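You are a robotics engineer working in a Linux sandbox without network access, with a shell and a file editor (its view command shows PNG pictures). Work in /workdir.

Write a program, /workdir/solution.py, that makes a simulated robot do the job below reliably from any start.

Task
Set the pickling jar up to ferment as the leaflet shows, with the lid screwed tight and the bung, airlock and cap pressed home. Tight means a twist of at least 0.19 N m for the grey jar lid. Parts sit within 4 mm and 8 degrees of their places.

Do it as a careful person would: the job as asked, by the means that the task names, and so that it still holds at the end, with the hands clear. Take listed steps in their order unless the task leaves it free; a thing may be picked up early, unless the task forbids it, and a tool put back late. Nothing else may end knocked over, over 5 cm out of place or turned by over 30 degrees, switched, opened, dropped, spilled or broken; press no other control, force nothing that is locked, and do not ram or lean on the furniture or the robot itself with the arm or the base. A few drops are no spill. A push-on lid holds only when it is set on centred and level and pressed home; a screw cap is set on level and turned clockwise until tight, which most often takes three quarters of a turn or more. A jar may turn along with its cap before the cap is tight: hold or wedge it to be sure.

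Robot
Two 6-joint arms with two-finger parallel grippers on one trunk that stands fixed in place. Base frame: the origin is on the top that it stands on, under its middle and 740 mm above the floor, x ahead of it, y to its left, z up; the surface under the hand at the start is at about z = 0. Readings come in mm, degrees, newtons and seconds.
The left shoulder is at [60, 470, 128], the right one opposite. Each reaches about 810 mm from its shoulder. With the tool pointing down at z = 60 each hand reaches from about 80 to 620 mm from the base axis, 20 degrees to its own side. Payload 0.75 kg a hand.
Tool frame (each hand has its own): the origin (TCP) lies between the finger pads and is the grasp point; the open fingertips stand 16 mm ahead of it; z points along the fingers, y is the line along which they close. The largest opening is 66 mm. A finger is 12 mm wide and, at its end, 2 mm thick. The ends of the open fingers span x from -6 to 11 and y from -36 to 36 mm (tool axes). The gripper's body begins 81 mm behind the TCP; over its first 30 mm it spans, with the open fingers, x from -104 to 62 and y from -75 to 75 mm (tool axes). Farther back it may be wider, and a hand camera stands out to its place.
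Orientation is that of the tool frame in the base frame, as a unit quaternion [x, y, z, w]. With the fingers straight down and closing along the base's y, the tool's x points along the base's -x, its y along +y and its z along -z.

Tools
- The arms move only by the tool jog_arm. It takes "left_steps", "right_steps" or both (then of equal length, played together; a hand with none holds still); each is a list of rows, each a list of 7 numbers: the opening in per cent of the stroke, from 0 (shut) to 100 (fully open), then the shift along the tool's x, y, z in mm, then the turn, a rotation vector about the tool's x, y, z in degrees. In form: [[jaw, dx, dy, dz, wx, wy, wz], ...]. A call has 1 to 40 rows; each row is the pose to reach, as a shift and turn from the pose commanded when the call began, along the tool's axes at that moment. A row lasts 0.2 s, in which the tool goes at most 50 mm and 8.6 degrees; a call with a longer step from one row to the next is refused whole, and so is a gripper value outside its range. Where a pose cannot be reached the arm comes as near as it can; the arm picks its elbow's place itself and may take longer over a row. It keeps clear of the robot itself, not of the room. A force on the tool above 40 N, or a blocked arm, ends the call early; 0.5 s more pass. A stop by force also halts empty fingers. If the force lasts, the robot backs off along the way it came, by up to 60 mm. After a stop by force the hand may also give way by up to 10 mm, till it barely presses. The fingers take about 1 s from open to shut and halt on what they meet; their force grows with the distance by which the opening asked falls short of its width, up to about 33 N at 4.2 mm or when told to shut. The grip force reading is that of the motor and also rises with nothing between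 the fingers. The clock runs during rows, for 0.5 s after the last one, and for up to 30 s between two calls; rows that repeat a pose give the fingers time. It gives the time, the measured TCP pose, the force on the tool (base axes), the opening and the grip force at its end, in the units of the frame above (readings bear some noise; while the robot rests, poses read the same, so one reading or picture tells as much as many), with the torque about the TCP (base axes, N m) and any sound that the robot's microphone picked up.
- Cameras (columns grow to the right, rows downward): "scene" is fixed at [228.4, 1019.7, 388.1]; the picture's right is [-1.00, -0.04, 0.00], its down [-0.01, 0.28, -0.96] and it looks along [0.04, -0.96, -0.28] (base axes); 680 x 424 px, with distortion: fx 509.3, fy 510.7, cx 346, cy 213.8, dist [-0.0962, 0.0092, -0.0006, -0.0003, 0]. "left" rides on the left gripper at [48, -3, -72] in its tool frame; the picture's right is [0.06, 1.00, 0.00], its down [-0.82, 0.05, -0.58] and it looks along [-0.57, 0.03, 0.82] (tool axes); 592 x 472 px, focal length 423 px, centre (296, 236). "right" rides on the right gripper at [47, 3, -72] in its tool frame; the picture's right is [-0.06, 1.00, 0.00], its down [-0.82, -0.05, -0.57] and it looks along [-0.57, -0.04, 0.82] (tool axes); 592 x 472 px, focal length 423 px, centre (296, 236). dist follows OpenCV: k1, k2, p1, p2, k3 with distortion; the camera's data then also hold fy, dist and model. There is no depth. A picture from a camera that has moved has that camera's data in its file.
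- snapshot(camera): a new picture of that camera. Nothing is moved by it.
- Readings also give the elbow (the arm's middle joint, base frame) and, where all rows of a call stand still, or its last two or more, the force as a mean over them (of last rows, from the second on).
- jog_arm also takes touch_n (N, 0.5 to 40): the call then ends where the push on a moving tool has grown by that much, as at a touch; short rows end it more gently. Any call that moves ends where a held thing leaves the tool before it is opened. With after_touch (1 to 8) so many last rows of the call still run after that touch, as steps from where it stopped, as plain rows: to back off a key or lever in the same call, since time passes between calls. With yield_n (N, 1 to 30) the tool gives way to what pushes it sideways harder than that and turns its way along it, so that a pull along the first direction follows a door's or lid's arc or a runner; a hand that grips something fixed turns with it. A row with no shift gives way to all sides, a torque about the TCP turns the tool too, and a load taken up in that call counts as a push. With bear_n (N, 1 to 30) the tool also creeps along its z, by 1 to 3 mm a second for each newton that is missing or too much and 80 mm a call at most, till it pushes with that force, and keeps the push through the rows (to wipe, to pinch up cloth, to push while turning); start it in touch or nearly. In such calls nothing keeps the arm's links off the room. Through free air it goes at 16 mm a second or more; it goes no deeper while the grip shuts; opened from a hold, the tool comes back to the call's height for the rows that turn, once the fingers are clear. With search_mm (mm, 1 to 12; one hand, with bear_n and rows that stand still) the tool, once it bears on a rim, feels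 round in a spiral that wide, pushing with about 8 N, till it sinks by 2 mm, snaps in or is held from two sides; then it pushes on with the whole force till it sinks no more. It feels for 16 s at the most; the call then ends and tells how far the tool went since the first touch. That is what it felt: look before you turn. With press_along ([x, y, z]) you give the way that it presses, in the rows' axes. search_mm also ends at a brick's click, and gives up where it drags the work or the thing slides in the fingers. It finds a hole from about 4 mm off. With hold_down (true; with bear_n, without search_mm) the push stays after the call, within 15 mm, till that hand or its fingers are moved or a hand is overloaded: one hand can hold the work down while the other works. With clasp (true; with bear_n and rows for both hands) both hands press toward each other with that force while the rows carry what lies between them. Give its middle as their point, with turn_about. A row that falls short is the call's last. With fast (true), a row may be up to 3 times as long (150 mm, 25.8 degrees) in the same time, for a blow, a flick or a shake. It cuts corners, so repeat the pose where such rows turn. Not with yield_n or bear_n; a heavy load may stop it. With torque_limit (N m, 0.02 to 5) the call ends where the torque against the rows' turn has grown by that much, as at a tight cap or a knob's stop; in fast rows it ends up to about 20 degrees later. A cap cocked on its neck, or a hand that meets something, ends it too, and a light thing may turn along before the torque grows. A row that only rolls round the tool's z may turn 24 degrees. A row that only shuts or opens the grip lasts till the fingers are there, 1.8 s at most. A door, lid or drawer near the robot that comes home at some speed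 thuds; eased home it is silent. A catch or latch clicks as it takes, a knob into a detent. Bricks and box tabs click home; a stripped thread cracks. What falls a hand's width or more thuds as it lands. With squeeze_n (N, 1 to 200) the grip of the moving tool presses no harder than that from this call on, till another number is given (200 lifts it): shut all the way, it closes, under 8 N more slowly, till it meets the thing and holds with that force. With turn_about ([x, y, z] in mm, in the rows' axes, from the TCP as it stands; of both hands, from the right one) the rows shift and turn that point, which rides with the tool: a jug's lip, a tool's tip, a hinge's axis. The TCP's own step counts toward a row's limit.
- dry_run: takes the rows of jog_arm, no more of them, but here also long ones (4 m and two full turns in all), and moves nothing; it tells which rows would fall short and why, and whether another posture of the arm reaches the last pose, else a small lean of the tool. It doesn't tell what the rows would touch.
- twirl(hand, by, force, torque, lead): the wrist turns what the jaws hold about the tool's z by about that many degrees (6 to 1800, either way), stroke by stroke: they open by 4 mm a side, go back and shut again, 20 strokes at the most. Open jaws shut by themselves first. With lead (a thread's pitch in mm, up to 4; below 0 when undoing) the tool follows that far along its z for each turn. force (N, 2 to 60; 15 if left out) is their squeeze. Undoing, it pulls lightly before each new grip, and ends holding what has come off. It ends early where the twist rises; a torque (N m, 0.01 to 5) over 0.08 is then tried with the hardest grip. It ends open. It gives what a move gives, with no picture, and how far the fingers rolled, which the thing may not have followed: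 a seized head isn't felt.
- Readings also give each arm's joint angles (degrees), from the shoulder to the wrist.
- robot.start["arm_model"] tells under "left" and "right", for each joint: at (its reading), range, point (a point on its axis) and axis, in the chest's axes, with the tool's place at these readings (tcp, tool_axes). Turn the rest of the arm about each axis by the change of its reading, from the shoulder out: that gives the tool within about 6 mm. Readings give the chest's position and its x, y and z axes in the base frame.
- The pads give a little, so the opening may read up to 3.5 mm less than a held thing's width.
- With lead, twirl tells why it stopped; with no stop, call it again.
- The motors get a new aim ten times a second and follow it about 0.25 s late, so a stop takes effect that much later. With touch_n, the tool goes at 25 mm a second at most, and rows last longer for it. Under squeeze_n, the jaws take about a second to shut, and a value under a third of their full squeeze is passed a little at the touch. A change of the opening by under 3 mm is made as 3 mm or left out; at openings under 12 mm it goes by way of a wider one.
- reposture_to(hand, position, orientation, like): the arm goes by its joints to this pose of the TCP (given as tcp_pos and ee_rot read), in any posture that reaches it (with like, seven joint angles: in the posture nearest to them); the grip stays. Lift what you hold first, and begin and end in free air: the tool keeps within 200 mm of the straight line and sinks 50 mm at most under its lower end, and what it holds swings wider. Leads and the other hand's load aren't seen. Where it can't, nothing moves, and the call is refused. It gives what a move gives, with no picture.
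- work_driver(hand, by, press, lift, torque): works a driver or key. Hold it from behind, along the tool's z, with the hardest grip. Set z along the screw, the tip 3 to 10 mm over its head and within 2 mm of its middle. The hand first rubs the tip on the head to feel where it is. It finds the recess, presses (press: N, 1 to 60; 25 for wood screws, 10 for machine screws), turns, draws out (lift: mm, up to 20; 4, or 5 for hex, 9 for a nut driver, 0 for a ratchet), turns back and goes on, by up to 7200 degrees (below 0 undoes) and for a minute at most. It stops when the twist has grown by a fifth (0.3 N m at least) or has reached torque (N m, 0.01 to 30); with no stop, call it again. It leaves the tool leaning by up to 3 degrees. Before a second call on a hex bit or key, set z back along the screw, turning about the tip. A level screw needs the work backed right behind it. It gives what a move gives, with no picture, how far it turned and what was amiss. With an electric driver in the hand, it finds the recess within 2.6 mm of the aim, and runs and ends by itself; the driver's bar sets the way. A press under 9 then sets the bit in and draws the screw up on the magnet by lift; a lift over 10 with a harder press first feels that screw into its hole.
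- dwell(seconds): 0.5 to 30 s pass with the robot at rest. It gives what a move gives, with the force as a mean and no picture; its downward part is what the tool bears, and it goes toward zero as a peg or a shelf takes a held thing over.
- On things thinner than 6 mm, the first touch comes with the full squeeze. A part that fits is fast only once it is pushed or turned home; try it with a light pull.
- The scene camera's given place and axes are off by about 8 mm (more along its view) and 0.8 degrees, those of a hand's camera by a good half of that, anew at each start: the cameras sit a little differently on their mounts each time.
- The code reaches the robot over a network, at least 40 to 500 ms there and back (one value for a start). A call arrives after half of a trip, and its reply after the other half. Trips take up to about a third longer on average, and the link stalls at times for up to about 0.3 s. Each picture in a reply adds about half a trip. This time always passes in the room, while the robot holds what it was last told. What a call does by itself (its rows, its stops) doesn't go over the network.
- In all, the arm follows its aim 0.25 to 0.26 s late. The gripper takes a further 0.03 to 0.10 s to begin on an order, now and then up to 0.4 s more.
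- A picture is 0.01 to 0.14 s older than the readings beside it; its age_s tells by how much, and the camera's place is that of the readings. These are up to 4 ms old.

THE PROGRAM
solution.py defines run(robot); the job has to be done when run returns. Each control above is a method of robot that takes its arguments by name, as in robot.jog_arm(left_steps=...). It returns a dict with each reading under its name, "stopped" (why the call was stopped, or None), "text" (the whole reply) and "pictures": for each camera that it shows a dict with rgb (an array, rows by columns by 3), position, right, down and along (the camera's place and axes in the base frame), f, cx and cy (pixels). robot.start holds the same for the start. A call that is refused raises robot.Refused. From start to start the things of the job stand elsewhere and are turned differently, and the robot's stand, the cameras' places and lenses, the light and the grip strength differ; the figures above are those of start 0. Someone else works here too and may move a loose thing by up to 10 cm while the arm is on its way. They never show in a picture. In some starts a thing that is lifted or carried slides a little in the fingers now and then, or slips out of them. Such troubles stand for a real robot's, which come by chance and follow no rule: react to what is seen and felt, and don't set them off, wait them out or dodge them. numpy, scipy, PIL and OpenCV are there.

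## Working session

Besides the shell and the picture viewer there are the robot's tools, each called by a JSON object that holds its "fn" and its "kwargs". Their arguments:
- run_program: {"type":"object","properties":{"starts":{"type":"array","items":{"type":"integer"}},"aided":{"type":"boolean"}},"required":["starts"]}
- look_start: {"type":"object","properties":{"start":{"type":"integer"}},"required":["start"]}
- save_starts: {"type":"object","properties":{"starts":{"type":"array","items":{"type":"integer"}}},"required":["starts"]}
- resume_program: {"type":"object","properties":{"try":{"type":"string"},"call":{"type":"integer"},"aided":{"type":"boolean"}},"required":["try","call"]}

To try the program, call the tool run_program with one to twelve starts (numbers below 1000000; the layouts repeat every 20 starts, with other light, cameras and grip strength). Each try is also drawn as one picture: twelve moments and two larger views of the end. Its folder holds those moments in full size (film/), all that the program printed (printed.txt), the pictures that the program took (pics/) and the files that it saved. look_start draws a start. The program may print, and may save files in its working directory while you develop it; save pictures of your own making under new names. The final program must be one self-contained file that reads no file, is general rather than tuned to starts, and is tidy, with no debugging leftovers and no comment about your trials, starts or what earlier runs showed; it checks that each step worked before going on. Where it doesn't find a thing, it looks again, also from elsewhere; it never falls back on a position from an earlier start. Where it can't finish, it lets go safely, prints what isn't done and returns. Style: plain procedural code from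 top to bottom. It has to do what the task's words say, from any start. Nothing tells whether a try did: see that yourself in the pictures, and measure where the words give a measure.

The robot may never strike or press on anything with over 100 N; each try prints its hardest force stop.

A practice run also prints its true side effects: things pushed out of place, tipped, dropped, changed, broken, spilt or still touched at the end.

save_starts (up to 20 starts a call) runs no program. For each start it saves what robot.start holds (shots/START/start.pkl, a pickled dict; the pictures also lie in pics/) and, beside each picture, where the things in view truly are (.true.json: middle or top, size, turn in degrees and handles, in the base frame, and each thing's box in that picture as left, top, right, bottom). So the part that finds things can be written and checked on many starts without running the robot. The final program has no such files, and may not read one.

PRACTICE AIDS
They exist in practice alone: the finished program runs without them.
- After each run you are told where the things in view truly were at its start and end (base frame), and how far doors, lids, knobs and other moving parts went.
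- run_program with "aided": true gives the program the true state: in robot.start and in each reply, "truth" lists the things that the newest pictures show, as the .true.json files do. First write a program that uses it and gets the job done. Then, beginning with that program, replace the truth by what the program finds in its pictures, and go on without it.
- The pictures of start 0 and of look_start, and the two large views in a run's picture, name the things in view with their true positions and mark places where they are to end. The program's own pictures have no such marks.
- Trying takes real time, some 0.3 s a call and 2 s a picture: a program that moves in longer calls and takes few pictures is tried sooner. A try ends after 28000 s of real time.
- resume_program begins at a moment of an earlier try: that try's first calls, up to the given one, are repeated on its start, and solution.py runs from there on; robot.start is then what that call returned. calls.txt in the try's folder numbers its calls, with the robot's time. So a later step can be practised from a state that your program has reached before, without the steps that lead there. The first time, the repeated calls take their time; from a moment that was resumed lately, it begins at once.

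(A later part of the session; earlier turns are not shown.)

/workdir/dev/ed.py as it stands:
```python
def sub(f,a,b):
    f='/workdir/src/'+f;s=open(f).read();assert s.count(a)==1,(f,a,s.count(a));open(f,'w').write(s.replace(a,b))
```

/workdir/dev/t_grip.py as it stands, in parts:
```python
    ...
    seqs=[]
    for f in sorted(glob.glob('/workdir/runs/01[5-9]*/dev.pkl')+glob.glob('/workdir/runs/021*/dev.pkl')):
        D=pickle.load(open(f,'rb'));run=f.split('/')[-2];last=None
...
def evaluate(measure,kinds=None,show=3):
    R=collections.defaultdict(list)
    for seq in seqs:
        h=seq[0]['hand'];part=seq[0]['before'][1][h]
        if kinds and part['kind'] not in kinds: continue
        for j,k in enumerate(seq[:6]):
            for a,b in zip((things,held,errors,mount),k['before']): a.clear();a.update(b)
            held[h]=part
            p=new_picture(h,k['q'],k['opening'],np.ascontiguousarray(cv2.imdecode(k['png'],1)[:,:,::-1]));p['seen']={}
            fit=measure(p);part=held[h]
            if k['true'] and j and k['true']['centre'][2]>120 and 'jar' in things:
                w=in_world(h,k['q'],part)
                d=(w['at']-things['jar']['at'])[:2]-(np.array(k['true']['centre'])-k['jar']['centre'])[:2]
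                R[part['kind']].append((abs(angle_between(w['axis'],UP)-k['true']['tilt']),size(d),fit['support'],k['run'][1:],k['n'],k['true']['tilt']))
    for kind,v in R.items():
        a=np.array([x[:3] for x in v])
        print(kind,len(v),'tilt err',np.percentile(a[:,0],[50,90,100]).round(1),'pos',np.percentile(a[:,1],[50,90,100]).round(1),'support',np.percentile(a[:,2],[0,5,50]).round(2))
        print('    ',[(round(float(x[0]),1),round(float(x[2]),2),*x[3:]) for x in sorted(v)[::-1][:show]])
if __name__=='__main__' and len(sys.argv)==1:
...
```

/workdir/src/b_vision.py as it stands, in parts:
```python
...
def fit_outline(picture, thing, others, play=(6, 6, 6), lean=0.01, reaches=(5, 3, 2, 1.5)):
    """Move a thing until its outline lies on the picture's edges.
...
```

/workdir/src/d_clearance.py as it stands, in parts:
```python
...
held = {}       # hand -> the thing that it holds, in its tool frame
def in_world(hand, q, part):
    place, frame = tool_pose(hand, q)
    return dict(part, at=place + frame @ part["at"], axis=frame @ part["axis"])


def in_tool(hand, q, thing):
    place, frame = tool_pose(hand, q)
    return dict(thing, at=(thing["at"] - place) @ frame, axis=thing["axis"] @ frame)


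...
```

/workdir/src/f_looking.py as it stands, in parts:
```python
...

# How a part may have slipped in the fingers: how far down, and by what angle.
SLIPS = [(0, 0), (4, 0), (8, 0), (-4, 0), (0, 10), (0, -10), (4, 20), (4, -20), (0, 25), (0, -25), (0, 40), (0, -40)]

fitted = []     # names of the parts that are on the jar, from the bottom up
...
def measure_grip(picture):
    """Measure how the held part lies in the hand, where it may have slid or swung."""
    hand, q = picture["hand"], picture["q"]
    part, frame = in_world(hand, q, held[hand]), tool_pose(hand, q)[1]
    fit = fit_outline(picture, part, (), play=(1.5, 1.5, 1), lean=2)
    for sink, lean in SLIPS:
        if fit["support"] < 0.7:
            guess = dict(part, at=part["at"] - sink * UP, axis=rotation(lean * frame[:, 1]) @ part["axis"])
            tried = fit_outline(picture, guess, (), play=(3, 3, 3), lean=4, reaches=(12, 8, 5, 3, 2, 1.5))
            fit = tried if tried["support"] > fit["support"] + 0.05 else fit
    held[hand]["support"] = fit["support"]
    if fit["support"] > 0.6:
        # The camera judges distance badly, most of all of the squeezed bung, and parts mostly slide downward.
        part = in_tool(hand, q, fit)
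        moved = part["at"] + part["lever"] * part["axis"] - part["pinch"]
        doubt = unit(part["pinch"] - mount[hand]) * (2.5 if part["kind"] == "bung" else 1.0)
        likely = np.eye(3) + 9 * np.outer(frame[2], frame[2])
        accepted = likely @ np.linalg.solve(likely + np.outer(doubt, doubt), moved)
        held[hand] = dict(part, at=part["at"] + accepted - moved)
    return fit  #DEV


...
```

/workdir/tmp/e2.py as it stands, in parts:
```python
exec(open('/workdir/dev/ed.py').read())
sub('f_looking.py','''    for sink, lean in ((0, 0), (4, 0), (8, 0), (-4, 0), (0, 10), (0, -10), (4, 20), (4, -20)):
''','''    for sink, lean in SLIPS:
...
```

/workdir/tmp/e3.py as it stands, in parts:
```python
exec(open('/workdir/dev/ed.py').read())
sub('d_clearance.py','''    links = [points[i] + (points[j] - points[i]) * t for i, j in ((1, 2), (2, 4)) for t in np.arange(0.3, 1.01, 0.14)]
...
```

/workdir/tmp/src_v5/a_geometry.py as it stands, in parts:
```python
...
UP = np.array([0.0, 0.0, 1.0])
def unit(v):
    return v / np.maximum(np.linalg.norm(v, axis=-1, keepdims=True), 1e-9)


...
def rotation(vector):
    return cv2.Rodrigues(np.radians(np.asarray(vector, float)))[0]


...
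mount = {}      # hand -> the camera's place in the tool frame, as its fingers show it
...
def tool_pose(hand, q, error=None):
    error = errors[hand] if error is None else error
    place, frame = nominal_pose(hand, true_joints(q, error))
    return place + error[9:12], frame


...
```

View /workdir/tmp/show.png

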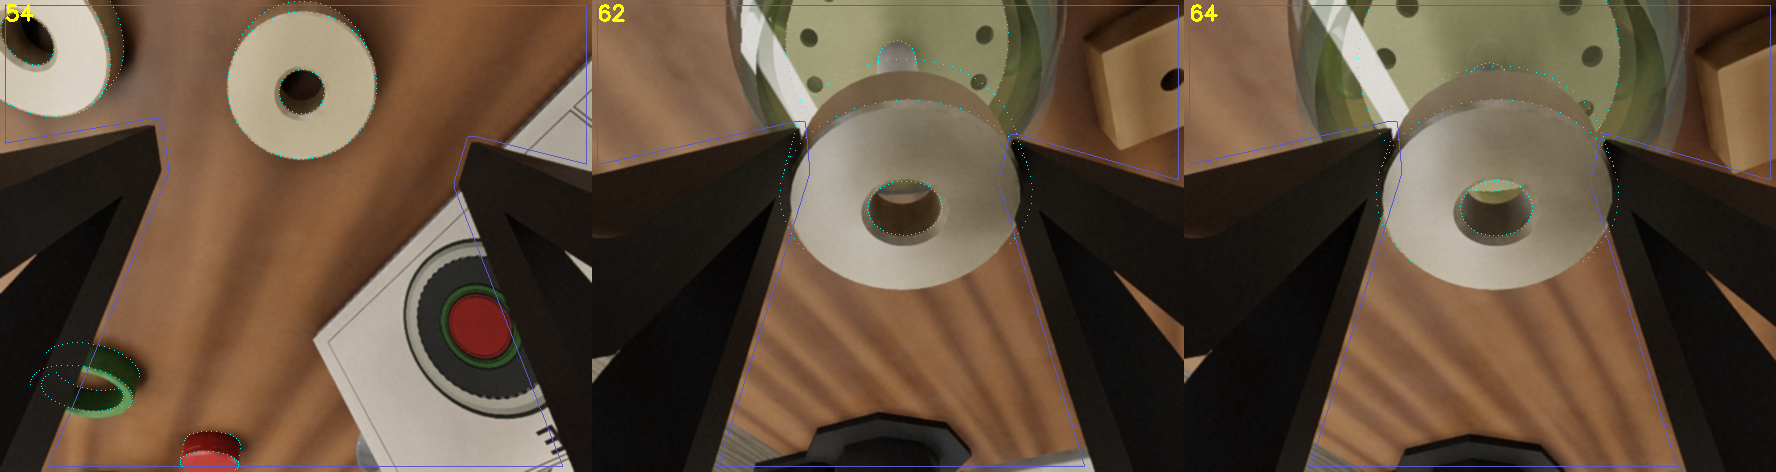

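```bash
cd /workdir; rm tmp/grips.pkl; sed -i "s#glob.glob('/workdir/runs/021\*/dev.pkl')#glob.glob('/workdir/runs/02[1-9]*/dev.pkl')#" dev/t_grip.py; sed -i "s/for x in sorted(v)\[::-1\]\[:show\]\])/for x in sorted(v)[::-1][:show]]);print('    ',[(round(float(x[1]),1),round(float(x[2]),2),*x[3:]) for x in sorted(v,key=lambda x:-x[1]) if x[1]<15][:show])/" dev/t_grip.py; cat > tmp/tg3.py <<'E'
import sys; which=sys.argv[1]
exec(open('/workdir/dev/t_grip.py').read())
def make(guesses,play,cap,good=.7):
  def m(picture):
    hand, q = picture["hand"], picture["q"]
    part, frame = in_world(hand, q, held[hand]), tool_pose(hand, q)[1]
    fit = fit_outline(picture, part, (), play=(1.5, 1.5, 1), lean=2)
    for ahead,sink, lean in guesses:
        if fit["support"] < good:
            guess = dict(part, at=part["at"] - sink * UP-ahead*frame[:,0], axis=rotation(lean * frame[:, 1]) @ part["axis"])
            tried = fit_outline(picture, guess, (), play=play, lean=4, reaches=(12, 8, 5, 3, 2, 1.5))
            fit = tried if tried["support"] > fit["support"] + .05 else fit
    if fit["support"] > 0.6:
        part = in_tool(hand, q, fit)
        moved = part["at"] + part["lever"] * part["axis"] - part["pinch"]
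        doubt = unit(part["pinch"] - mount[hand]) * (2.5 if part["kind"] == "bung" else 1.0)
        likely = np.eye(3) + 9 * np.outer(frame[2], frame[2])
        misjudged=doubt*np.clip(doubt@np.linalg.solve(likely + np.outer(doubt, doubt), moved),-cap,cap)
        held[hand] = dict(part, at=part["at"] -misjudged)
    return fit
  return m
G=[(0,s,l) for s,l in SLIPS]
G2=G[:4]+[(5,2,0),(-5,2,0)]+G[4:]
if which=='a': evaluate(make(G,(3,3,3),99),None,3)
if which=='b': evaluate(make(G2,(3,3,3),1.2),None,3)
E
python3 tmp/tg3.py c; python3 tmp/tg3.py a > tmp/a.txt & python3 tmp/tg3.py b > tmp/b.txt; wait; cat tmp/a.txt; echo; cat tmp/b.txt
```

```text
plate 66 tilt err [0.4 0.9 2.7] pos [ 1.5  3.4 92.9] support [0.7  0.75 0.92]
     [(2.7, 0.7, '15_start74', 158, 3), (2.6, 0.7, '21_start222', 63, 48), (2.4, 0.73, '15_start74', 156, 20)]
     [(3.4, 0.93, '23_start226', 60, 1), (3.4, 0.7, '15_start74', 158, 3), (3.2, 0.73, '15_start74', 156, 20)]
weight 106 tilt err [ 0.7  1.7 27.5] pos [1.6 2.4 5.9] support [0.35 0.78 0.92]
     [(27.5, 0.35, '23_start222', 69, 28), (3.4, 0.79, '23_start201', 89, 4), (2.7, 0.75, '15_start66', 94, 3)]
     [(5.9, 0.35, '23_start222', 69, 28), (5.4, 0.57, '23_start222', 64, 1), (3.3, 0.97, '23_start226', 104, 1)]
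lid 47 tilt err [0.4 0.9 2.9] pos [1.1 1.8 2.3] support [0.74 0.78 0.87]
     [(2.9, 0.74, '21_start218', 104, 3), (1.7, 0.81, '21_start209', 123, 2), (1.2, 0.74, '17_start106', 171, 2)]
     [(2.3, 0.89, '15_start74', 224, 1), (2.1, 0.91, '17_start71', 113, 0), (2.1, 0.87, '15_start68', 102, 0)]
collar 53 tilt err [0.5 1.  3.7] pos [1.4 2.9 4.8] support [0.69 0.7  0.76]
     [(3.7, 0.71, '23_start230', 223, 4), (2.6, 0.76, '17_start70', 221, 3), (2.4, 0.77, '19_start79', 210, 3)]
     [(4.8, 0.74, '17_start62', 197, 0), (4.3, 0.73, '15_start74', 301, 2), (3.9, 0.83, '17_start71', 199, 5)]
bung 57 tilt err [0.6 3.7 6.2] pos [1.8 3.1 3.5] support [0.7  0.77 0.86]
     [(6.2, 0.83, '19_start63', 210, 7), (6.1, 0.81, '15_start67', 211, 0), (4.6, 0.85, '17_start66', 684, 5)]
     [(3.5, 0.77, '17_start66', 515, 0), (3.4, 0.9, '15_start74', 320, 0), (3.3, 0.95, '17_start62', 217, 1)]
airlock 44 tilt err [  0.6   2.4 178.6] pos [1.6 2.6 3.7] support [0.82 0.84 0.93]
     [(178.6, 0.94, '17_start79', 255, 179), (4.4, 0.87, '21_start220', 311, 5), (3.6, 0.9, '21_start220', 316, 4)]
     [(3.7, 0.96, '15_start74', 378, 1), (3.4, 0.96, '23_start226', 407, 0), (2.9, 0.92, '21_start220', 327, 3)]
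float 34 tilt err [0.6 1.7 2.5] pos [1.4 2.6 3.9] support [0.85 0.93 0.98]
     [(2.5, 0.85, '23_start218', 316, 3), (2.0, 0.97, '19_start64', 344, 3), (1.7, 1.0, '21_start86', 459, 2)]
     [(3.9, 0.98, '15_start74', 430, 0), (2.9, 0.85, '23_start218', 316, 3), (2.7, 0.98, '23_start226', 453, 2)]
cap 36 tilt err [0.4 0.8 1. ] pos [1.4 2.6 3.8] support [0.87 0.9  0.97]
     [(1.0, 0.96, '19_start64', 366, 1), (0.9, 0.96, '21_start86', 486, 1), (0.9, 0.98, '17_start68', 355, 1)]
     [(3.8, 0.95, '15_start74', 450, 1), (3.4, 0.97, '23_start226', 486, 1), (2.9, 0.92, '15_start65', 328, 1)]

plate 66 tilt err [0.4 0.9 2.7] pos [ 1.5  3.4 92.9] support [0.7  0.75 0.92]
     [(2.7, 0.7, '15_start74', 158, 3), (2.6, 0.7, '21_start222', 63, 48), (2.4, 0.73, '15_start74', 156, 20)]
     [(3.4, 0.93, '23_start226', 60, 1), (3.4, 0.7, '15_start74', 158, 3), (3.2, 0.73, '15_start74', 156, 20)]
weight 106 tilt err [0.7 1.6 3.5] pos [1.6 2.2 3.3] support [0.73 0.79 0.92]
     [(3.5, 0.76, '23_start222', 69, 28), (3.4, 0.79, '23_start201', 89, 4), (2.7, 0.75, '15_start66', 94, 3)]
     [(3.3, 0.97, '23_start226', 104, 1), (2.7, 0.97, '17_start86', 97, 0), (2.7, 0.92, '19_start63', 83, 1)]
lid 47 tilt err [0.4 0.9 2.9] pos [1.1 1.8 2.3] support [0.74 0.78 0.87]
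     [(2.9, 0.74, '21_start218', 104, 3), (1.7, 0.81, '21_start209', 123, 2), (1.2, 0.74, '17_start106', 171, 2)]
     [(2.3, 0.89, '15_start74', 224, 1), (2.1, 0.91, '17_start71', 113, 0), (2.1, 0.87, '15_start68', 102, 0)]
collar 53 tilt err [0.5 1.  3.7] pos [1.4 2.9 4.8] support [0.69 0.7  0.76]
     [(3.7, 0.71, '23_start230', 223, 4), (2.6, 0.76, '17_start70', 221, 3), (2.4, 0.77, '19_start79', 210, 3)]
     [(4.8, 0.74, '17_start62', 197, 0), (4.3, 0.73, '15_start74', 301, 2), (3.9, 0.83, '17_start71', 199, 5)]
bung 57 tilt err [ 0.7  6.2 42.5] pos [ 2.3  5.3 14.9] support [0.46 0.65 0.83]
     [(42.5, 0.67, '15_start61', 277, 0), (41.2, 0.69, '15_start74', 320, 0), (21.1, 0.58, '19_start76', 217, 1)]
     [(14.9, 0.46, '17_start71', 226, 7), (8.7, 0.53, '23_start201', 215, 1), (5.5, 0.8, '17_start106', 422, 1)]
airlock 44 tilt err [  0.6   2.4 178.6] pos [1.5 2.4 3.7] support [0.82 0.84 0.93]
     [(178.6, 0.94, '17_start79', 255, 179), (4.2, 0.89, '21_start220', 311, 5), (3.6, 0.9, '21_start220', 316, 4)]
     [(3.7, 0.96, '15_start74', 378, 1), (3.4, 0.96, '23_start226', 407, 0), (2.9, 0.98, '23_start218', 279, 2)]
float 34 tilt err [0.6 1.7 2.5] pos [1.4 2.6 3.9] support [0.85 0.93 0.98]
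     [(2.5, 0.85, '23_start218', 316, 3), (2.0, 0.97, '19_start64', 344, 3), (1.7, 1.0, '21_start86', 459, 2)]
     [(3.9, 0.98, '15_start74', 430, 0), (3.1, 0.85, '23_start218', 316, 3), (2.7, 0.98, '23_start226', 453, 2)]
cap 36 tilt err [0.4 0.8 1. ] pos [1.4 2.6 3.8] support [0.87 0.9  0.97]
     [(1.0, 0.96, '19_start64', 366, 1), (0.9, 0.96, '21_start86', 486, 1), (0.9, 0.98, '17_start68', 355, 1)]
     [(3.8, 0.95, '15_start74', 450, 1), (3.4, 0.97, '23_start226', 486, 1), (2.9, 0.92, '15_start65', 328, 1)]
```

```bash
cd /workdir; cat > tmp/e4.py <<'E'
exec(open('/workdir/dev/ed.py').read())
sub('f_looking.py','''# How a part may have slipped in the fingers: how far down, and by what angle.
SLIPS = [(0, 0), (4, 0), (8, 0), (-4, 0), (0, 10), (0, -10), (4, 20), (4, -20), (0, 25), (0, -25), (0, 40), (0, -40)]
''','''# How a part may have slipped in the fingers: how far ahead, how far down, and by what angle.
SLIPS = [(0, 0, 0), (0, 4, 0), (0, 8, 0), (0, -4, 0), (0, 0, 10), (0, 0, -10), (0, 4, 20), (0, 4, -20)]
WIDE_SLIPS = [(5, 2, 0), (-5, 2, 0), (0, 0, 25), (0, 0, -25), (0, 0, 40), (0, 0, -40)]
''')
sub('f_looking.py','''    for sink, lean in SLIPS:
        if fit["support"] < 0.7:
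            guess = dict(part, at=part["at"] - sink * UP, axis=rotation(lean * frame[:, 1]) @ part["axis"])
''','''    squeezed = part["kind"] == "bung"
    for ahead, sink, lean in SLIPS if squeezed else SLIPS + WIDE_SLIPS:
        if fit["support"] < 0.7:
            guess = dict(part, at=part["at"] - ahead * frame[:, 0] - sink * UP,
                         axis=rotation(lean * frame[:, 1]) @ part["axis"])
''')
sub('f_looking.py','''        doubt = unit(part["pinch"] - mount[hand]) * (2.5 if part["kind"] == "bung" else 1.0)
        likely = np.eye(3) + 9 * np.outer(frame[2], frame[2])
        accepted = likely @ np.linalg.solve(likely + np.outer(doubt, doubt), moved)
        held[hand] = dict(part, at=part["at"] + accepted - moved)
''','''        doubt = unit(part["pinch"] - mount[hand]) * (2.5 if squeezed else 1.0)
        likely = np.eye(3) + 9 * np.outer(frame[2], frame[2])
        misjudged = doubt @ np.linalg.solve(likely + np.outer(doubt, doubt), moved)
        held[hand] = dict(part, at=part["at"] - doubt * (misjudged if squeezed else np.clip(misjudged, -1.2, 1.2)))
''')
E
python3 tmp/e4.py; python3 dev/t_grip.py | grep -v "^ "
```

```text
plate 66 tilt err [0.4 0.9 2.7] pos [ 1.5  3.4 92.9] support [0.7  0.75 0.92]
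weight 106 tilt err [0.7 1.6 3.5] pos [1.6 2.2 3.3] support [0.73 0.79 0.92]
lid 47 tilt err [0.4 0.9 2.9] pos [1.1 1.8 2.3] support [0.74 0.78 0.87]
collar 53 tilt err [0.5 1.  3.7] pos [1.4 2.9 4.8] support [0.69 0.7  0.76]
bung 57 tilt err [0.6 3.7 6.2] pos [1.8 3.1 3.5] support [0.7  0.77 0.86]
airlock 44 tilt err [  0.6   2.4 178.6] pos [1.5 2.4 3.7] support [0.82 0.84 0.93]
float 34 tilt err [0.6 1.7 2.5] pos [1.4 2.6 3.9] support [0.85 0.93 0.98]
cap 36 tilt err [0.4 0.8 1. ] pos [1.4 2.6 3.8] support [0.87 0.9  0.97]
```

```bash
cd /workdir; ls; cat mk.sh; wc -l src/*.py; ls tries 2>/dev/null | tail -20
```

```text
dev
mk.sh
pics
runs
shots
solution.py
src
start0
tmp
#!/bin/bash
# dev build: ./mk.sh ; final build: ./mk.sh final
cd /workdir
if [ "$1" = final ]; then cat src/[a-y]_*.py | grep -v '#DEV' > solution.py; else cat src/[a-z]_*.py > solution.py; fi
python3 -c "import ast;ast.parse(open('solution.py').read())" && wc -l solution.py
  178 src/a_geometry.py
  299 src/b_vision.py
  221 src/c_world.py
   93 src/d_clearance.py
  277 src/e_motion.py
  277 src/f_looking.py
  132 src/g_planning.py
   97 src/h_handling.py
  337 src/i_job.py
   92 src/z_dev.py
 2003 total
```

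```bash
cd /workdir; cat src/a_geometry.py src/b_vision.py
```

```text
"""Set up the pickle fermenter.

The parts go on in the leaflet's order: press plate, two weights, lid, collar,
bung, airlock, float and cap.  All of them are solids of revolution, so they
are found by fitting their outlines to the pictures of the hand cameras.  The
same sightings calibrate the arms.  Lengths are in mm, angles in degrees.
"""
import cv2
import numpy as np
from scipy.spatial.transform import Rotation

# ------------------------------------------------------------------ geometry

UP = np.array([0.0, 0.0, 1.0])


def unit(v):
    return v / np.maximum(np.linalg.norm(v, axis=-1, keepdims=True), 1e-9)


def size(v):
    return np.linalg.norm(v, axis=-1)


def ramp(x, low, high):
    return np.clip((x - low) / (high - low), 0, 1)


def rotation(vector):
    return cv2.Rodrigues(np.radians(np.asarray(vector, float)))[0]


def rotation_vector(matrix):
    return Rotation.from_matrix(matrix).as_rotvec(degrees=True)


def spin(axis, angle):
    """Rotations about one coordinate axis, for any array of angles."""
    c, s = np.cos(np.radians(angle)), np.sin(np.radians(angle))
    i, j = (axis + 1) % 3, (axis + 2) % 3
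    matrix = np.zeros(np.shape(c) + (3, 3))
    matrix[..., axis, axis] = 1
    matrix[..., i, i] = matrix[..., j, j] = c
    matrix[..., j, i], matrix[..., i, j] = s, -s
    return matrix


def heading(yaw):
    return spin(2, yaw)[..., 0]


def bearing(v):
    return np.degrees(np.arctan2(v[..., 1], v[..., 0]))


def angle_between(a, b):
    return np.degrees(np.arctan2(size(np.cross(a, b)), np.sum(a * b, -1)))


def across(axis):
    """Two unit vectors at right angles to the axis and to each other."""
    first = unit(np.cross(axis, UP if abs(axis[2]) < 0.7 else [1.0, 0.0, 0.0]))
    return np.array([first, np.cross(axis, first)])


def spokes_about(axis, count=20):
    """Unit vectors once around the axis, the last like the first."""
    phase = np.linspace(0, 2 * np.pi, count + 1)
    return np.c_[np.cos(phase), np.sin(phase)] @ across(axis)


def swing(a, b):
    """The smallest rotation that takes direction a to direction b."""
    return rotation(unit(np.cross(a, b)) * angle_between(a, b))


def least_squares(residuals, x, spread, rounds):
    """Robust Gauss-Newton fit with a zero-mean prior; returns x and its covariance.

    residuals(x) gives one row for each measurement, in units of its noise.
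    """
    x = np.array(x, float)
    prior = np.diag(np.asarray(spread, float) ** -2)
    for _ in range(rounds):
        r = residuals(x)
        weight = np.repeat(1 / (1 + np.sum(r * r, 1) / 6), r.shape[1])
        slopes = np.array([(residuals(x + d) - r).ravel() / 1e-3 for d in 1e-3 * np.eye(len(x))])
        covariance = np.linalg.inv((slopes * weight) @ slopes.T + prior)
        x -= covariance @ (slopes @ (weight * r.ravel()) + prior @ x)
    return x, covariance


# ---------------------------------------------------------------------- arms

HANDS = ("left", "right")
OTHER = {"left": "right", "right": "left"}
SIDE = {"left": 1, "right": -1}
SHOULDER = {h: np.array([60.0, 470.0 * SIDE[h], 128.0]) for h in HANDS}
JOINT_AXIS = (2, 1, 1, 2, 1, 2)
LINK = np.array([[0, 0, 0], [59.55, 0, 300], [0, 0, 200], [0, 0, 100], [0, 0, 104.8], [0, 0, 95]])
UPPER_ARM, FOREARM, HAND_LENGTH = float(size(LINK[1])), 300.0, 199.8
ELBOW_BEND = np.degrees(np.arctan2(LINK[1, 0], LINK[1, 2]))
CAMERA_PLACE = {h: np.array([47.4, -2.9 * SIDE[h], -72.0]) for h in HANDS}
CAMERA_TURN = {"left": rotation([-28.08, -26.45, 83.64]), "right": rotation([-26.87, -28.52, 90.21])}
FOCAL, CENTRE, WIDTH, HEIGHT = 423.1, np.array([295.5, 235.5]), 592, 472

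# An arm's errors: six joint offsets, the sag of shoulder, elbow and wrist, a shift
# of the whole arm, and the camera's shift and turn on its mount.
ERROR_SPREAD = np.array([1, 1, 1.5, 2.5, 2.5, 2.5, 0.7, 0.7, 0.7, 6, 6, 3, 1, 1, 1, 0.4, 0.4, 0.4])

errors = {}     # hand -> the errors as estimated so far
mount = {}      # hand -> the camera's place in the tool frame, as its fingers show it


def chain(hand, q):
    """The joints' places followed by the TCP, and the frame after each joint."""
    points, frames, frame = [SHOULDER[hand] + 0 * q[..., :3]], [], np.eye(3)
    for j in range(6):
        frame = frame @ spin(JOINT_AXIS[j], q[..., j])
        frames.append(frame)
        points.append(points[-1] + frame @ LINK[j])
    return points, frames


def nominal_pose(hand, q):
    points, frames = chain(hand, q)
    return points[-1], frames[-1]


def nominal_joints(hand, place, frame, longest=UPPER_ARM + FOREARM - 1e-6):
    """Inverse kinematics, elbow up; the wrist stays within longest of the shoulder."""
    wrist = place - HAND_LENGTH * frame[..., 2] - SHOULDER[hand]
    span = np.clip(size(wrist), 50, longest)
    elbow = np.arccos((span ** 2 - UPPER_ARM ** 2 - FOREARM ** 2) / (2 * UPPER_ARM * FOREARM))
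    lean = np.arctan2(size(wrist[..., :2]), wrist[..., 2])
    lean = lean - np.arccos((span ** 2 + UPPER_ARM ** 2 - FOREARM ** 2) / (2 * span * UPPER_ARM))
    q1, q2, q3 = bearing(wrist), np.degrees(lean) - ELBOW_BEND, np.degrees(elbow) + ELBOW_BEND
    m = np.swapaxes(spin(2, q1) @ spin(1, q2 + q3), -1, -2) @ frame
    q5 = np.degrees(np.arccos(np.clip(m[..., 2, 2], -1, 1)))
    q6 = np.degrees(np.arctan2(m[..., 2, 1], -m[..., 2, 0]))
    return np.stack([q1, q2, q3, bearing(m[..., 2]), q5, q6], -1)


def true_joints(q, error):
    """The angles at which the joints truly stand when they read q."""
    upper, fore = np.sin(np.radians(q[..., 1] + ELBOW_BEND)), np.sin(np.radians(q[..., 1] + q[..., 2]))
    tool = np.sin(np.radians(q[..., 1] + q[..., 2] + q[..., 4]))
    true = q + error[:6]
    true[..., 1] += error[6] * (upper + 0.6 * fore + 0.15 * tool)
    true[..., 2] += error[7] * (fore + 0.25 * tool)
    true[..., 4] += error[8] * tool
    return true


def tool_pose(hand, q, error=None):
    error = errors[hand] if error is None else error
    place, frame = nominal_pose(hand, true_joints(q, error))
    return place + error[9:12], frame


def camera_pose(hand, q, error=None):
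    error = errors[hand] if error is None else error
    place, frame = tool_pose(hand, q, error)
    return place + frame @ (mount[hand] + error[12:15]), frame @ (rotation(error[15:]) @ CAMERA_TURN[hand])


def joints_for(hand, place, frame):
    """The joint readings at which the tool truly has this pose."""
    true = nominal_joints(hand, place - errors[hand][9:12], frame)
    q = 2 * true - true_joints(true, errors[hand])
    return q + true - true_joints(q, errors[hand])


def tool_frame(yaw, tilt):
    """Fingers down, leaning by tilt toward yaw; the camera looks toward yaw."""
    return spin(2, yaw) @ spin(1, 180.0 - np.asarray(tilt))


# -------------------------------------------------------------------- shapes

# Each kind: its colour, its closed (radius, height) profile, the corners that show
# as rings and the pairs of corners that show as straight walls.
SHAPES = {
    "jar": ("olive", [(0, 86), (57, 86), (57, 19), (59.7, 19), (59.7, 0), (0, 0)], [4], [(3, 4)]),
    "plate": ("pale", [(0, 36), (4.4, 36), (6.4, 33), (6.4, 3.8), (37.6, 3.8), (37.6, 0), (0, 0)],
              [2, 3, 4], [(2, 3)]),
    "weight": ("pale", [(9, 15), (22.9, 15), (23.8, 13.8), (23.8, 0), (7.2, 0), (7.2, 13)], [2, 3, 5], [(2, 3)]),
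    "lid": ("grey", [(11, 50), (21.2, 50), (21.9, 49.1), (21.9, 19.8), (47.7, 19.4), (47.7, 0), (44, 0), (44, 16),
                     (10.3, 16), (10.3, 48.8)], [2, 3, 4, 5, 9], [(2, 3), (4, 5)]),
    "collar": ("green", [(24.5, 16), (28, 16), (28.7, 14.8), (28.7, 0), (23, 0), (23, 14.3)], [2, 3, 4, 5], [(2, 3)]),
    "bung": ("orange", [(6.5, 24), (14.2, 24), (14.85, 23.1), (14.85, 12.4), (9.6, 12.4), (9.4, 4), (8.3, 0), (5, 0),
                        (5, 22.4)], [2, 3, 6, 7, 8], [(2, 3), (4, 5)]),
    "airlock": ("clear", [(0, 74), (18, 74), (18, 18), (4.6, 18), (4.6, 2), (3, 0), (0, 0)], [1, 2, 4],
                [(1, 2), (3, 4)]),
    "float": ("blue", [(0, 34), (10, 34), (10.9, 33), (10.9, 0), (0, 0)], [2, 3], [(2, 3)]),
    "cap": ("red", [(0, 16.3), (20, 16.3), (21.8, 14.4), (21.8, 0), (18.3, 0), (18.3, 13), (0, 13)], [2, 3], [(2, 3)]),
    "block": ("tan", [(0, 30), (34, 30), (34, 0), (0, 0)], [], []),
}
TALL = {kind: max(z for _, z in shape[1]) for kind, shape in SHAPES.items()}
RADIUS = {kind: max(r for r, _ in shape[1]) for kind, shape in SHAPES.items()}
PROFILE = {kind: np.array(shape[1], float) - [0, TALL[kind] / 2] for kind, shape in SHAPES.items()}

# The edges of a finger as its camera sees them: outer root, two corners of the tip, inner root.
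FINGER_EDGE = np.array([[20.6, 22.0, -40.0], [7.6, 0.5, 16.4], [-1.8, 0.0, 15.0], [-25.3, 6.3, -50.0]])


def section(kind):
    """The profile as a picture of the inside, five cells to the mm."""
    cells = np.zeros((700, 350), np.uint8)
    cv2.fillPoly(cells, [np.round((PROFILE[kind] + [0, 70]) * 5).astype(np.int32)], 1)
    return cv2.erode(cells, np.ones((3, 3), np.uint8), borderType=cv2.BORDER_REPLICATE) > 0


SECTION = {kind: section(kind) for kind in SHAPES}
RAY_STEPS = np.r_[1.0, np.arange(2, 40, 1.5), np.arange(40, 240, 4)]


def new_thing(kind, at, axis=UP, level=None):
    """A thing by its middle and axis.  level is how well its height is known."""
    return {"kind": kind, "at": np.array(at, float), "axis": np.array(axis, float), "level": (at[2], level or 0.3)}


def hidden(points, eye, things):
    """Which of the points lie behind any of the things, seen from the eye."""
    rays = points[:, None] + unit(eye - points)[:, None] * RAY_STEPS[:, None]
    covered = np.zeros(len(points), bool)
    for thing in things:
        near = size(np.cross(thing["at"] - eye, unit(points - eye))) < RADIUS[thing["kind"]] + TALL[thing["kind"]] / 2
        offsets = rays[near] - thing["at"]
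        z = offsets @ thing["axis"]
        r = np.sqrt(np.maximum(np.sum(offsets ** 2, -1) - z * z, 0))
        rows, columns = np.clip((z + 70) * 5, 0, 699).astype(int), np.minimum(r * 5, 349).astype(int)
        covered[near] |= SECTION[thing["kind"]][rows, columns].any(1)
    return covered


def outline(thing, eye):
    """Points on the thing's rings and walls, from its middle, with their tangents."""
    kind, axis = thing["kind"], thing["axis"]
    profile, view = PROFILE[kind], eye - thing["at"]
    toward = view - (view @ axis) * axis
    first, second = unit(toward), np.cross(axis, unit(toward))
    scale = FOCAL / size(view)
    points, tangents = [], []
    for r, z in profile[SHAPES[kind][2]]:
        count = int(np.clip(1.5 * r * scale, 16, 90))
        phase = (np.arange(count)[:, None] + 0.5) * 2 * np.pi / count
        spokes = np.cos(phase) * first + np.sin(phase) * second
        points.append(r * spokes + z * axis)
        tangents.append(np.cross(axis, spokes))
    for i, j in SHAPES[kind][3]:
        lean = profile[i, 0] / size(toward)
        count = int(np.clip(abs(profile[i, 1] - profile[j, 1]) * scale * size(toward) / size(view) / 4, 2, 24))
        heights = np.linspace(profile[i, 1], profile[j, 1], 2 * count + 1)[1::2, None]
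        for side in (1, -1) if lean < 0.95 else ():
            spoke = lean * first + side * np.sqrt(1 - lean * lean) * second
            points.append(profile[i, 0] * spoke + heights * axis)
            tangents.append(np.tile(side * axis, (count, 1)))
    return np.concatenate(points), np.concatenate(tangents)


# ------------------------------------------------------------------ pictures

def project(camera, points):
    local = (points - camera[0]) @ camera[1]
    return CENTRE + FOCAL * local[..., :2] / np.maximum(local[..., 2:], 1.0)


def ray(camera, pixel):
    return unit(camera[1] @ np.r_[(pixel - CENTRE) / FOCAL, 1.0])


def sample(image, pixels, outside=0):
    """The image's values at pixels of shape (rows, columns, 2)."""
    grid = np.clip(pixels, -9, 999).astype(np.float32)
    return cv2.remap(image, grid[..., 0], grid[..., 1], cv2.INTER_LINEAR, borderValue=outside)


def finger_pixels(hand, opening, place):
    """The corners of both fingers in the picture of a camera at this place on the tool."""
    corners = np.array([(FINGER_EDGE + [0, opening / 2, 0]) * [1, side, 1] for side in (-1, 1)])
    return project((place, CAMERA_TURN[hand]), corners)


def clear_of_fingers(hand, opening):
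    mask = np.zeros((HEIGHT, WIDTH), np.uint8)
    for side, corners in zip((-1, 1), finger_pixels(hand, opening, mount[hand])):
        edge = CENTRE[0] + side * 900
        polygon = np.vstack([corners, [edge, 900], [edge, corners[0, 1] - 15], corners[0] - [0, 15]])
        cv2.fillPoly(mask, [np.round(polygon).astype(np.int32)], 1)
    mask[[0, -1]] = mask[:, [0, -1]] = 1
    return (cv2.dilate(mask, np.ones((9, 9), np.uint8)) == 0).astype(np.float32)


def colour_maps(image, clear):
    """How much each pixel looks like each colour, judged against the table's wood."""
    logs = np.log(image + 4)
    a, b, light = logs[..., 0] - logs[..., 1], logs[..., 1] - logs[..., 2], logs.mean(2)
    wood = (a > 0.22) & (a < 0.6) & (abs(b - a - 0.07) < 0.15) & (light > 3.6) & (clear > 0)
    base = [np.median(c[wood]) for c in (a, b, light)] if wood.sum() > 8000 else (0.38, 0.45, 4.55)
    a, b, light = a - base[0], b - base[1], light - base[2]
    warm, green = a + b, b - a
    neutral = ramp(-warm, 0.25, 0.45) * ramp(warm, -1.3, -1.0) * ramp(-abs(green), -0.28, -0.18)
    maps = {
        "wood": ramp(-abs(warm + 0.25 * light), -0.35, -0.25) * ramp(-abs(green), -0.14, -0.09),
        "red": ramp(-green, 0.3, 0.55),
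        "orange": ramp(warm + 0.4 * light, 0.18, 0.36) * ramp(-abs(green), -0.4, -0.25),
        "green": ramp(green, 0.4, 0.65) * ramp(-a, 0.25, 0.45),
        "blue": ramp(-warm, 0.95, 1.25) * ramp(-b, 0.4, 0.6),
        "olive": ramp(green, 0.08, 0.18) * ramp(-a, 0.08, 0.2),
        "tan": ramp(green, 0.06, 0.12) * ramp(-green, -0.4, -0.3) * ramp(warm, -0.5, -0.35) * ramp(light, -0.5, -0.2),
        "grey": neutral * ramp(-light, -0.5, -0.25),
        "pale": neutral * ramp(light, -0.3, 0.1),
        "clear": neutral * ramp(light, -0.6, -0.2) * ramp(-warm, 0.4, 0.6),
        "neutral": neutral,
        "glare": ramp(image.max(2), 238, 248),
    }
    return {name: (values * clear).astype(np.float32) for name, values in maps.items()}


def new_picture(hand, q, opening, rgb):
    image = cv2.GaussianBlur(rgb.astype(np.float32), (0, 0), 0.7)
    clear = clear_of_fingers(hand, opening)
    redness = cv2.GaussianBlur(150 * np.log((image[..., 0] + 8) / (image[..., 1] + 8)), (0, 0), 0.7)
    return {"hand": hand, "q": q, "image": image, "redness": redness, "clear": clear,
            "colours": colour_maps(image, clear)}


def edge_image(picture, kind):
    """The glass jar has no firm edge but where its green foot meets the wood."""
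    return picture["redness" if kind == "jar" else "image"]


def contrast(before, after):
    """How unlike two samples are; samples of one channel count only where they rise."""
    if before.ndim == 2:
        return np.maximum(after - before, 0) / 10
    return size(after - before) / np.sqrt((after + before).mean(-1) / 2 + 8)


def camera_of(picture):
    return camera_pose(picture["hand"], picture["q"])


def find_edges(image, pixels, normals, reach):
    """The strongest edge near each pixel along its normal: offset and strength (0 to 1)."""
    steps = np.arange(-reach - 1, reach + 1.01, 0.5)
    line = pixels[:, None] + normals[:, None] * steps[:, None]
    tangents = (normals[:, ::-1] * [-1, 1])[:, None]
    values = sum(sample(image, line + k * tangents) for k in (-1, 0, 1)) / 3
    slope = size(values[:, 2:] - values[:, :-2]) if image.ndim == 3 else values[:, 2:] - values[:, :-2]
    peaks = (slope[:, 1:-1] >= slope[:, :-2]) & (slope[:, 1:-1] > slope[:, 2:])
    score = slope[:, 1:-1] * peaks * np.exp(-0.75 * (steps[2:-2] / reach) ** 2)
    rows, best = np.arange(len(pixels)), score.argmax(1) + 1
    before, peak, after = (slope[rows, best + k] for k in (-1, 0, 1))
    offset = steps[best + 1] + np.clip(0.25 * (before - after) / np.minimum(before - 2 * peak + after, -1e-6), -1, 1)
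    return offset, ramp(contrast(values[:, :-2], values[:, 2:])[rows, best], 0.2, 1) * (score.max(1) > 0)


def measure_mount(hand, images, opening):
    """Find the camera's place on the tool from the dark fingers in its pictures."""
    image = np.sort([rgb.max(2) for rgb in images], 0)[-2].astype(np.float32)
    image = cv2.GaussianBlur(np.minimum(130 * image / np.median(image[:100]), 130), (0, 0), 1.0)
    parts = np.array([[0, t] for t in np.linspace(0.72, 0.97, 12)] + [[1, t] for t in np.linspace(0.2, 0.8, 8)]
                     + [[2, t] for t in np.linspace(0.03, 0.6, 16)])
    edge, along = parts[:, 0].astype(int), parts[:, 1:]

    def edge_pixels(shift):
        corners = finger_pixels(hand, opening, CAMERA_PLACE[hand] + shift)
        tangents = unit(corners[:, edge + 1] - corners[:, edge])
        outward = tangents[..., ::-1] * [1, -1] * np.array([1, -1])[:, None, None]
        return (corners[:, edge] * (1 - along) + corners[:, edge + 1] * along).reshape(-1, 2), outward.reshape(-1, 2)

    def step_up(shift):
        pixels, outward = edge_pixels(shift)
        return np.diff(sample(image, pixels[:, None] + outward[:, None] * [[-6], [6]], 60)).sum()

    grid = np.stack(np.meshgrid(*[np.arange(-12, 12.1, 1.5)] * 3), -1).reshape(-1, 3)
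    shift = max(grid, key=step_up)
    for reach in (8, 4, 2):
        pixels, outward = edge_pixels(shift)
        offset, strength = find_edges(image, pixels, outward, reach)
        target, weight = pixels + outward * offset[:, None], strength * 4 / reach
        shift, _ = least_squares(
            lambda x: (np.sum((edge_pixels(x)[0] - target) * outward, 1) * weight)[:, None], shift, [5, 5, 5], 3)
    mount[hand] = CAMERA_PLACE[hand] + shift


def silhouette(thing, camera):
    profile, spokes = PROFILE[thing["kind"]], spokes_about(thing["axis"])
    rings = thing["at"] + profile[:, :1, None] * spokes + profile[:, 1:, None] * thing["axis"]
    rings = np.round(np.clip(project(camera, rings), -3000, 3000)).astype(np.int32)
    following = np.roll(rings, -1, 0)
    mask = np.zeros((HEIGHT, WIDTH), np.uint8)
    for face in np.stack([rings[:, :-1], rings[:, 1:], following[:, 1:], following[:, :-1]], 2).reshape(-1, 4, 2):
        cv2.fillConvexPoly(mask, face, 1)
    return mask


def match_colour(picture, thing, reach, clear=None):
    """Slide the thing's silhouette over its colour: the best score and the pixel of its middle."""
    camera = camera_of(picture)
    clear = picture["clear"] if clear is None else clear
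    inside = silhouette(thing, camera)
    middle = project(camera, thing["at"])
    if inside.sum() < 60:
        return 0.0, middle
    grown = cv2.dilate(inside, np.ones((13, 13), np.uint8))
    band = grown - cv2.dilate(inside, np.ones((3, 3), np.uint8))
    x, y, w, h = cv2.boundingRect(grown)
    colour = picture["colours"][SHAPES[thing["kind"]][0]] * clear
    possible = np.maximum(colour, 0.5 * picture["colours"]["glare"] * clear)    # glare washes any colour out

    def total(image, mask):
        window = np.pad(image, reach)[y:y + h + 2 * reach, x:x + w + 2 * reach]
        return cv2.matchTemplate(window, mask[y:y + h, x:x + w].astype(np.float32), cv2.TM_CCORR)

    score = (total(possible, inside) / np.maximum(total(clear, inside), 0.4 * inside.sum())
             - total(colour, band) / np.maximum(total(clear, band), 0.3 * band.sum() + 1))
    _, best, _, place = cv2.minMaxLoc(score)
    return best, middle + place - reach


def visible_outline(picture, camera, thing, others):
    """The outline points that the picture shows: offsets, pixels, normals, and their share of all."""
    offsets, tangents = outline(thing, camera[0])
    facing = ~hidden(thing["at"] + offsets, camera[0], [thing])
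    pixels = project(camera, thing["at"] + offsets)
    used = facing & (sample(picture["clear"], pixels[None])[0] > 0.9)
    used[used] = ~hidden(thing["at"] + offsets[used], camera[0], others)
    normals = unit(project(camera, thing["at"] + offsets + 0.1 * tangents) - pixels)[:, ::-1] * [-1, 1]
    return offsets[used], pixels[used], normals[used], used.sum() / max(facing.sum(), 1)


def match_edges(picture, thing, others, reach):
    """The shift, within reach pixels, that lays the thing's outline best on the picture's edges."""
    _, pixels, normals, _ = visible_outline(picture, camera_of(picture), thing, others)
    if len(pixels) < 12:
        return np.zeros(2)
    steps = np.arange(-reach, reach + 0.1, 1.5)
    shifts = np.stack(np.meshgrid(steps, steps), -1).reshape(-1, 2)
    image, places = edge_image(picture, thing["kind"]), pixels + shifts[:, None]
    steepness = contrast(sample(image, places - 1.5 * normals), sample(image, places + 1.5 * normals))
    score = np.mean(np.minimum(steepness, 4) * sample(picture["clear"], places), 1)
    return shifts[np.argmax(score * (1 - 0.1 * (size(shifts) / reach) ** 2))]


def fit_outline(picture, thing, others, play=(6, 6, 6), lean=0.01, reaches=(5, 3, 2, 1.5)):
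    """Move a thing until its outline lies on the picture's edges.

    play is how far it may be off across and along the view, lean how far its axis may be.
    The result tells the share of the outline in view, and the share of that on an edge.
    """
    camera = camera_of(picture)
    view = unit(thing["at"] - camera[0])
    shifts, leans = np.vstack([across(view), view]), across(thing["axis"])
    x = np.zeros(5)
    for reach in reaches:
        turn = rotation(x[3:] @ leans)
        fit = dict(thing, at=thing["at"] + x[:3] @ shifts, axis=turn @ thing["axis"])
        offsets, pixels, normals, shown = visible_outline(picture, camera, fit, others)
        if len(pixels) < 12:
            return dict(thing, shown=0.0, support=0.0)
        offset, strength = find_edges(edge_image(picture, thing["kind"]), pixels, normals, reach)
        target, upright = pixels + normals * offset[:, None], offsets @ turn

        def misses(y):
            points = thing["at"] + y[:3] @ shifts + upright @ rotation(y[3:] @ leans).T
            return np.sum((project(camera, points) - target) * normals, 1)

        weight = np.sqrt(strength) * 5 / reach
        x, covariance = least_squares(lambda y: (misses(y) * weight)[:, None], x, [*play, lean, lean], 3)
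    near = abs(misses(x)) < 0.7 + FOCAL * 0.15 / size(thing["at"] - camera[0])
    return dict(thing, at=thing["at"] + x[:3] @ shifts, axis=rotation(x[3:] @ leans) @ thing["axis"], shown=shown,
                covariance=6 * shifts.T @ covariance[:3, :3] @ shifts, support=np.mean(near * ramp(strength, 0, 0.4)))
```

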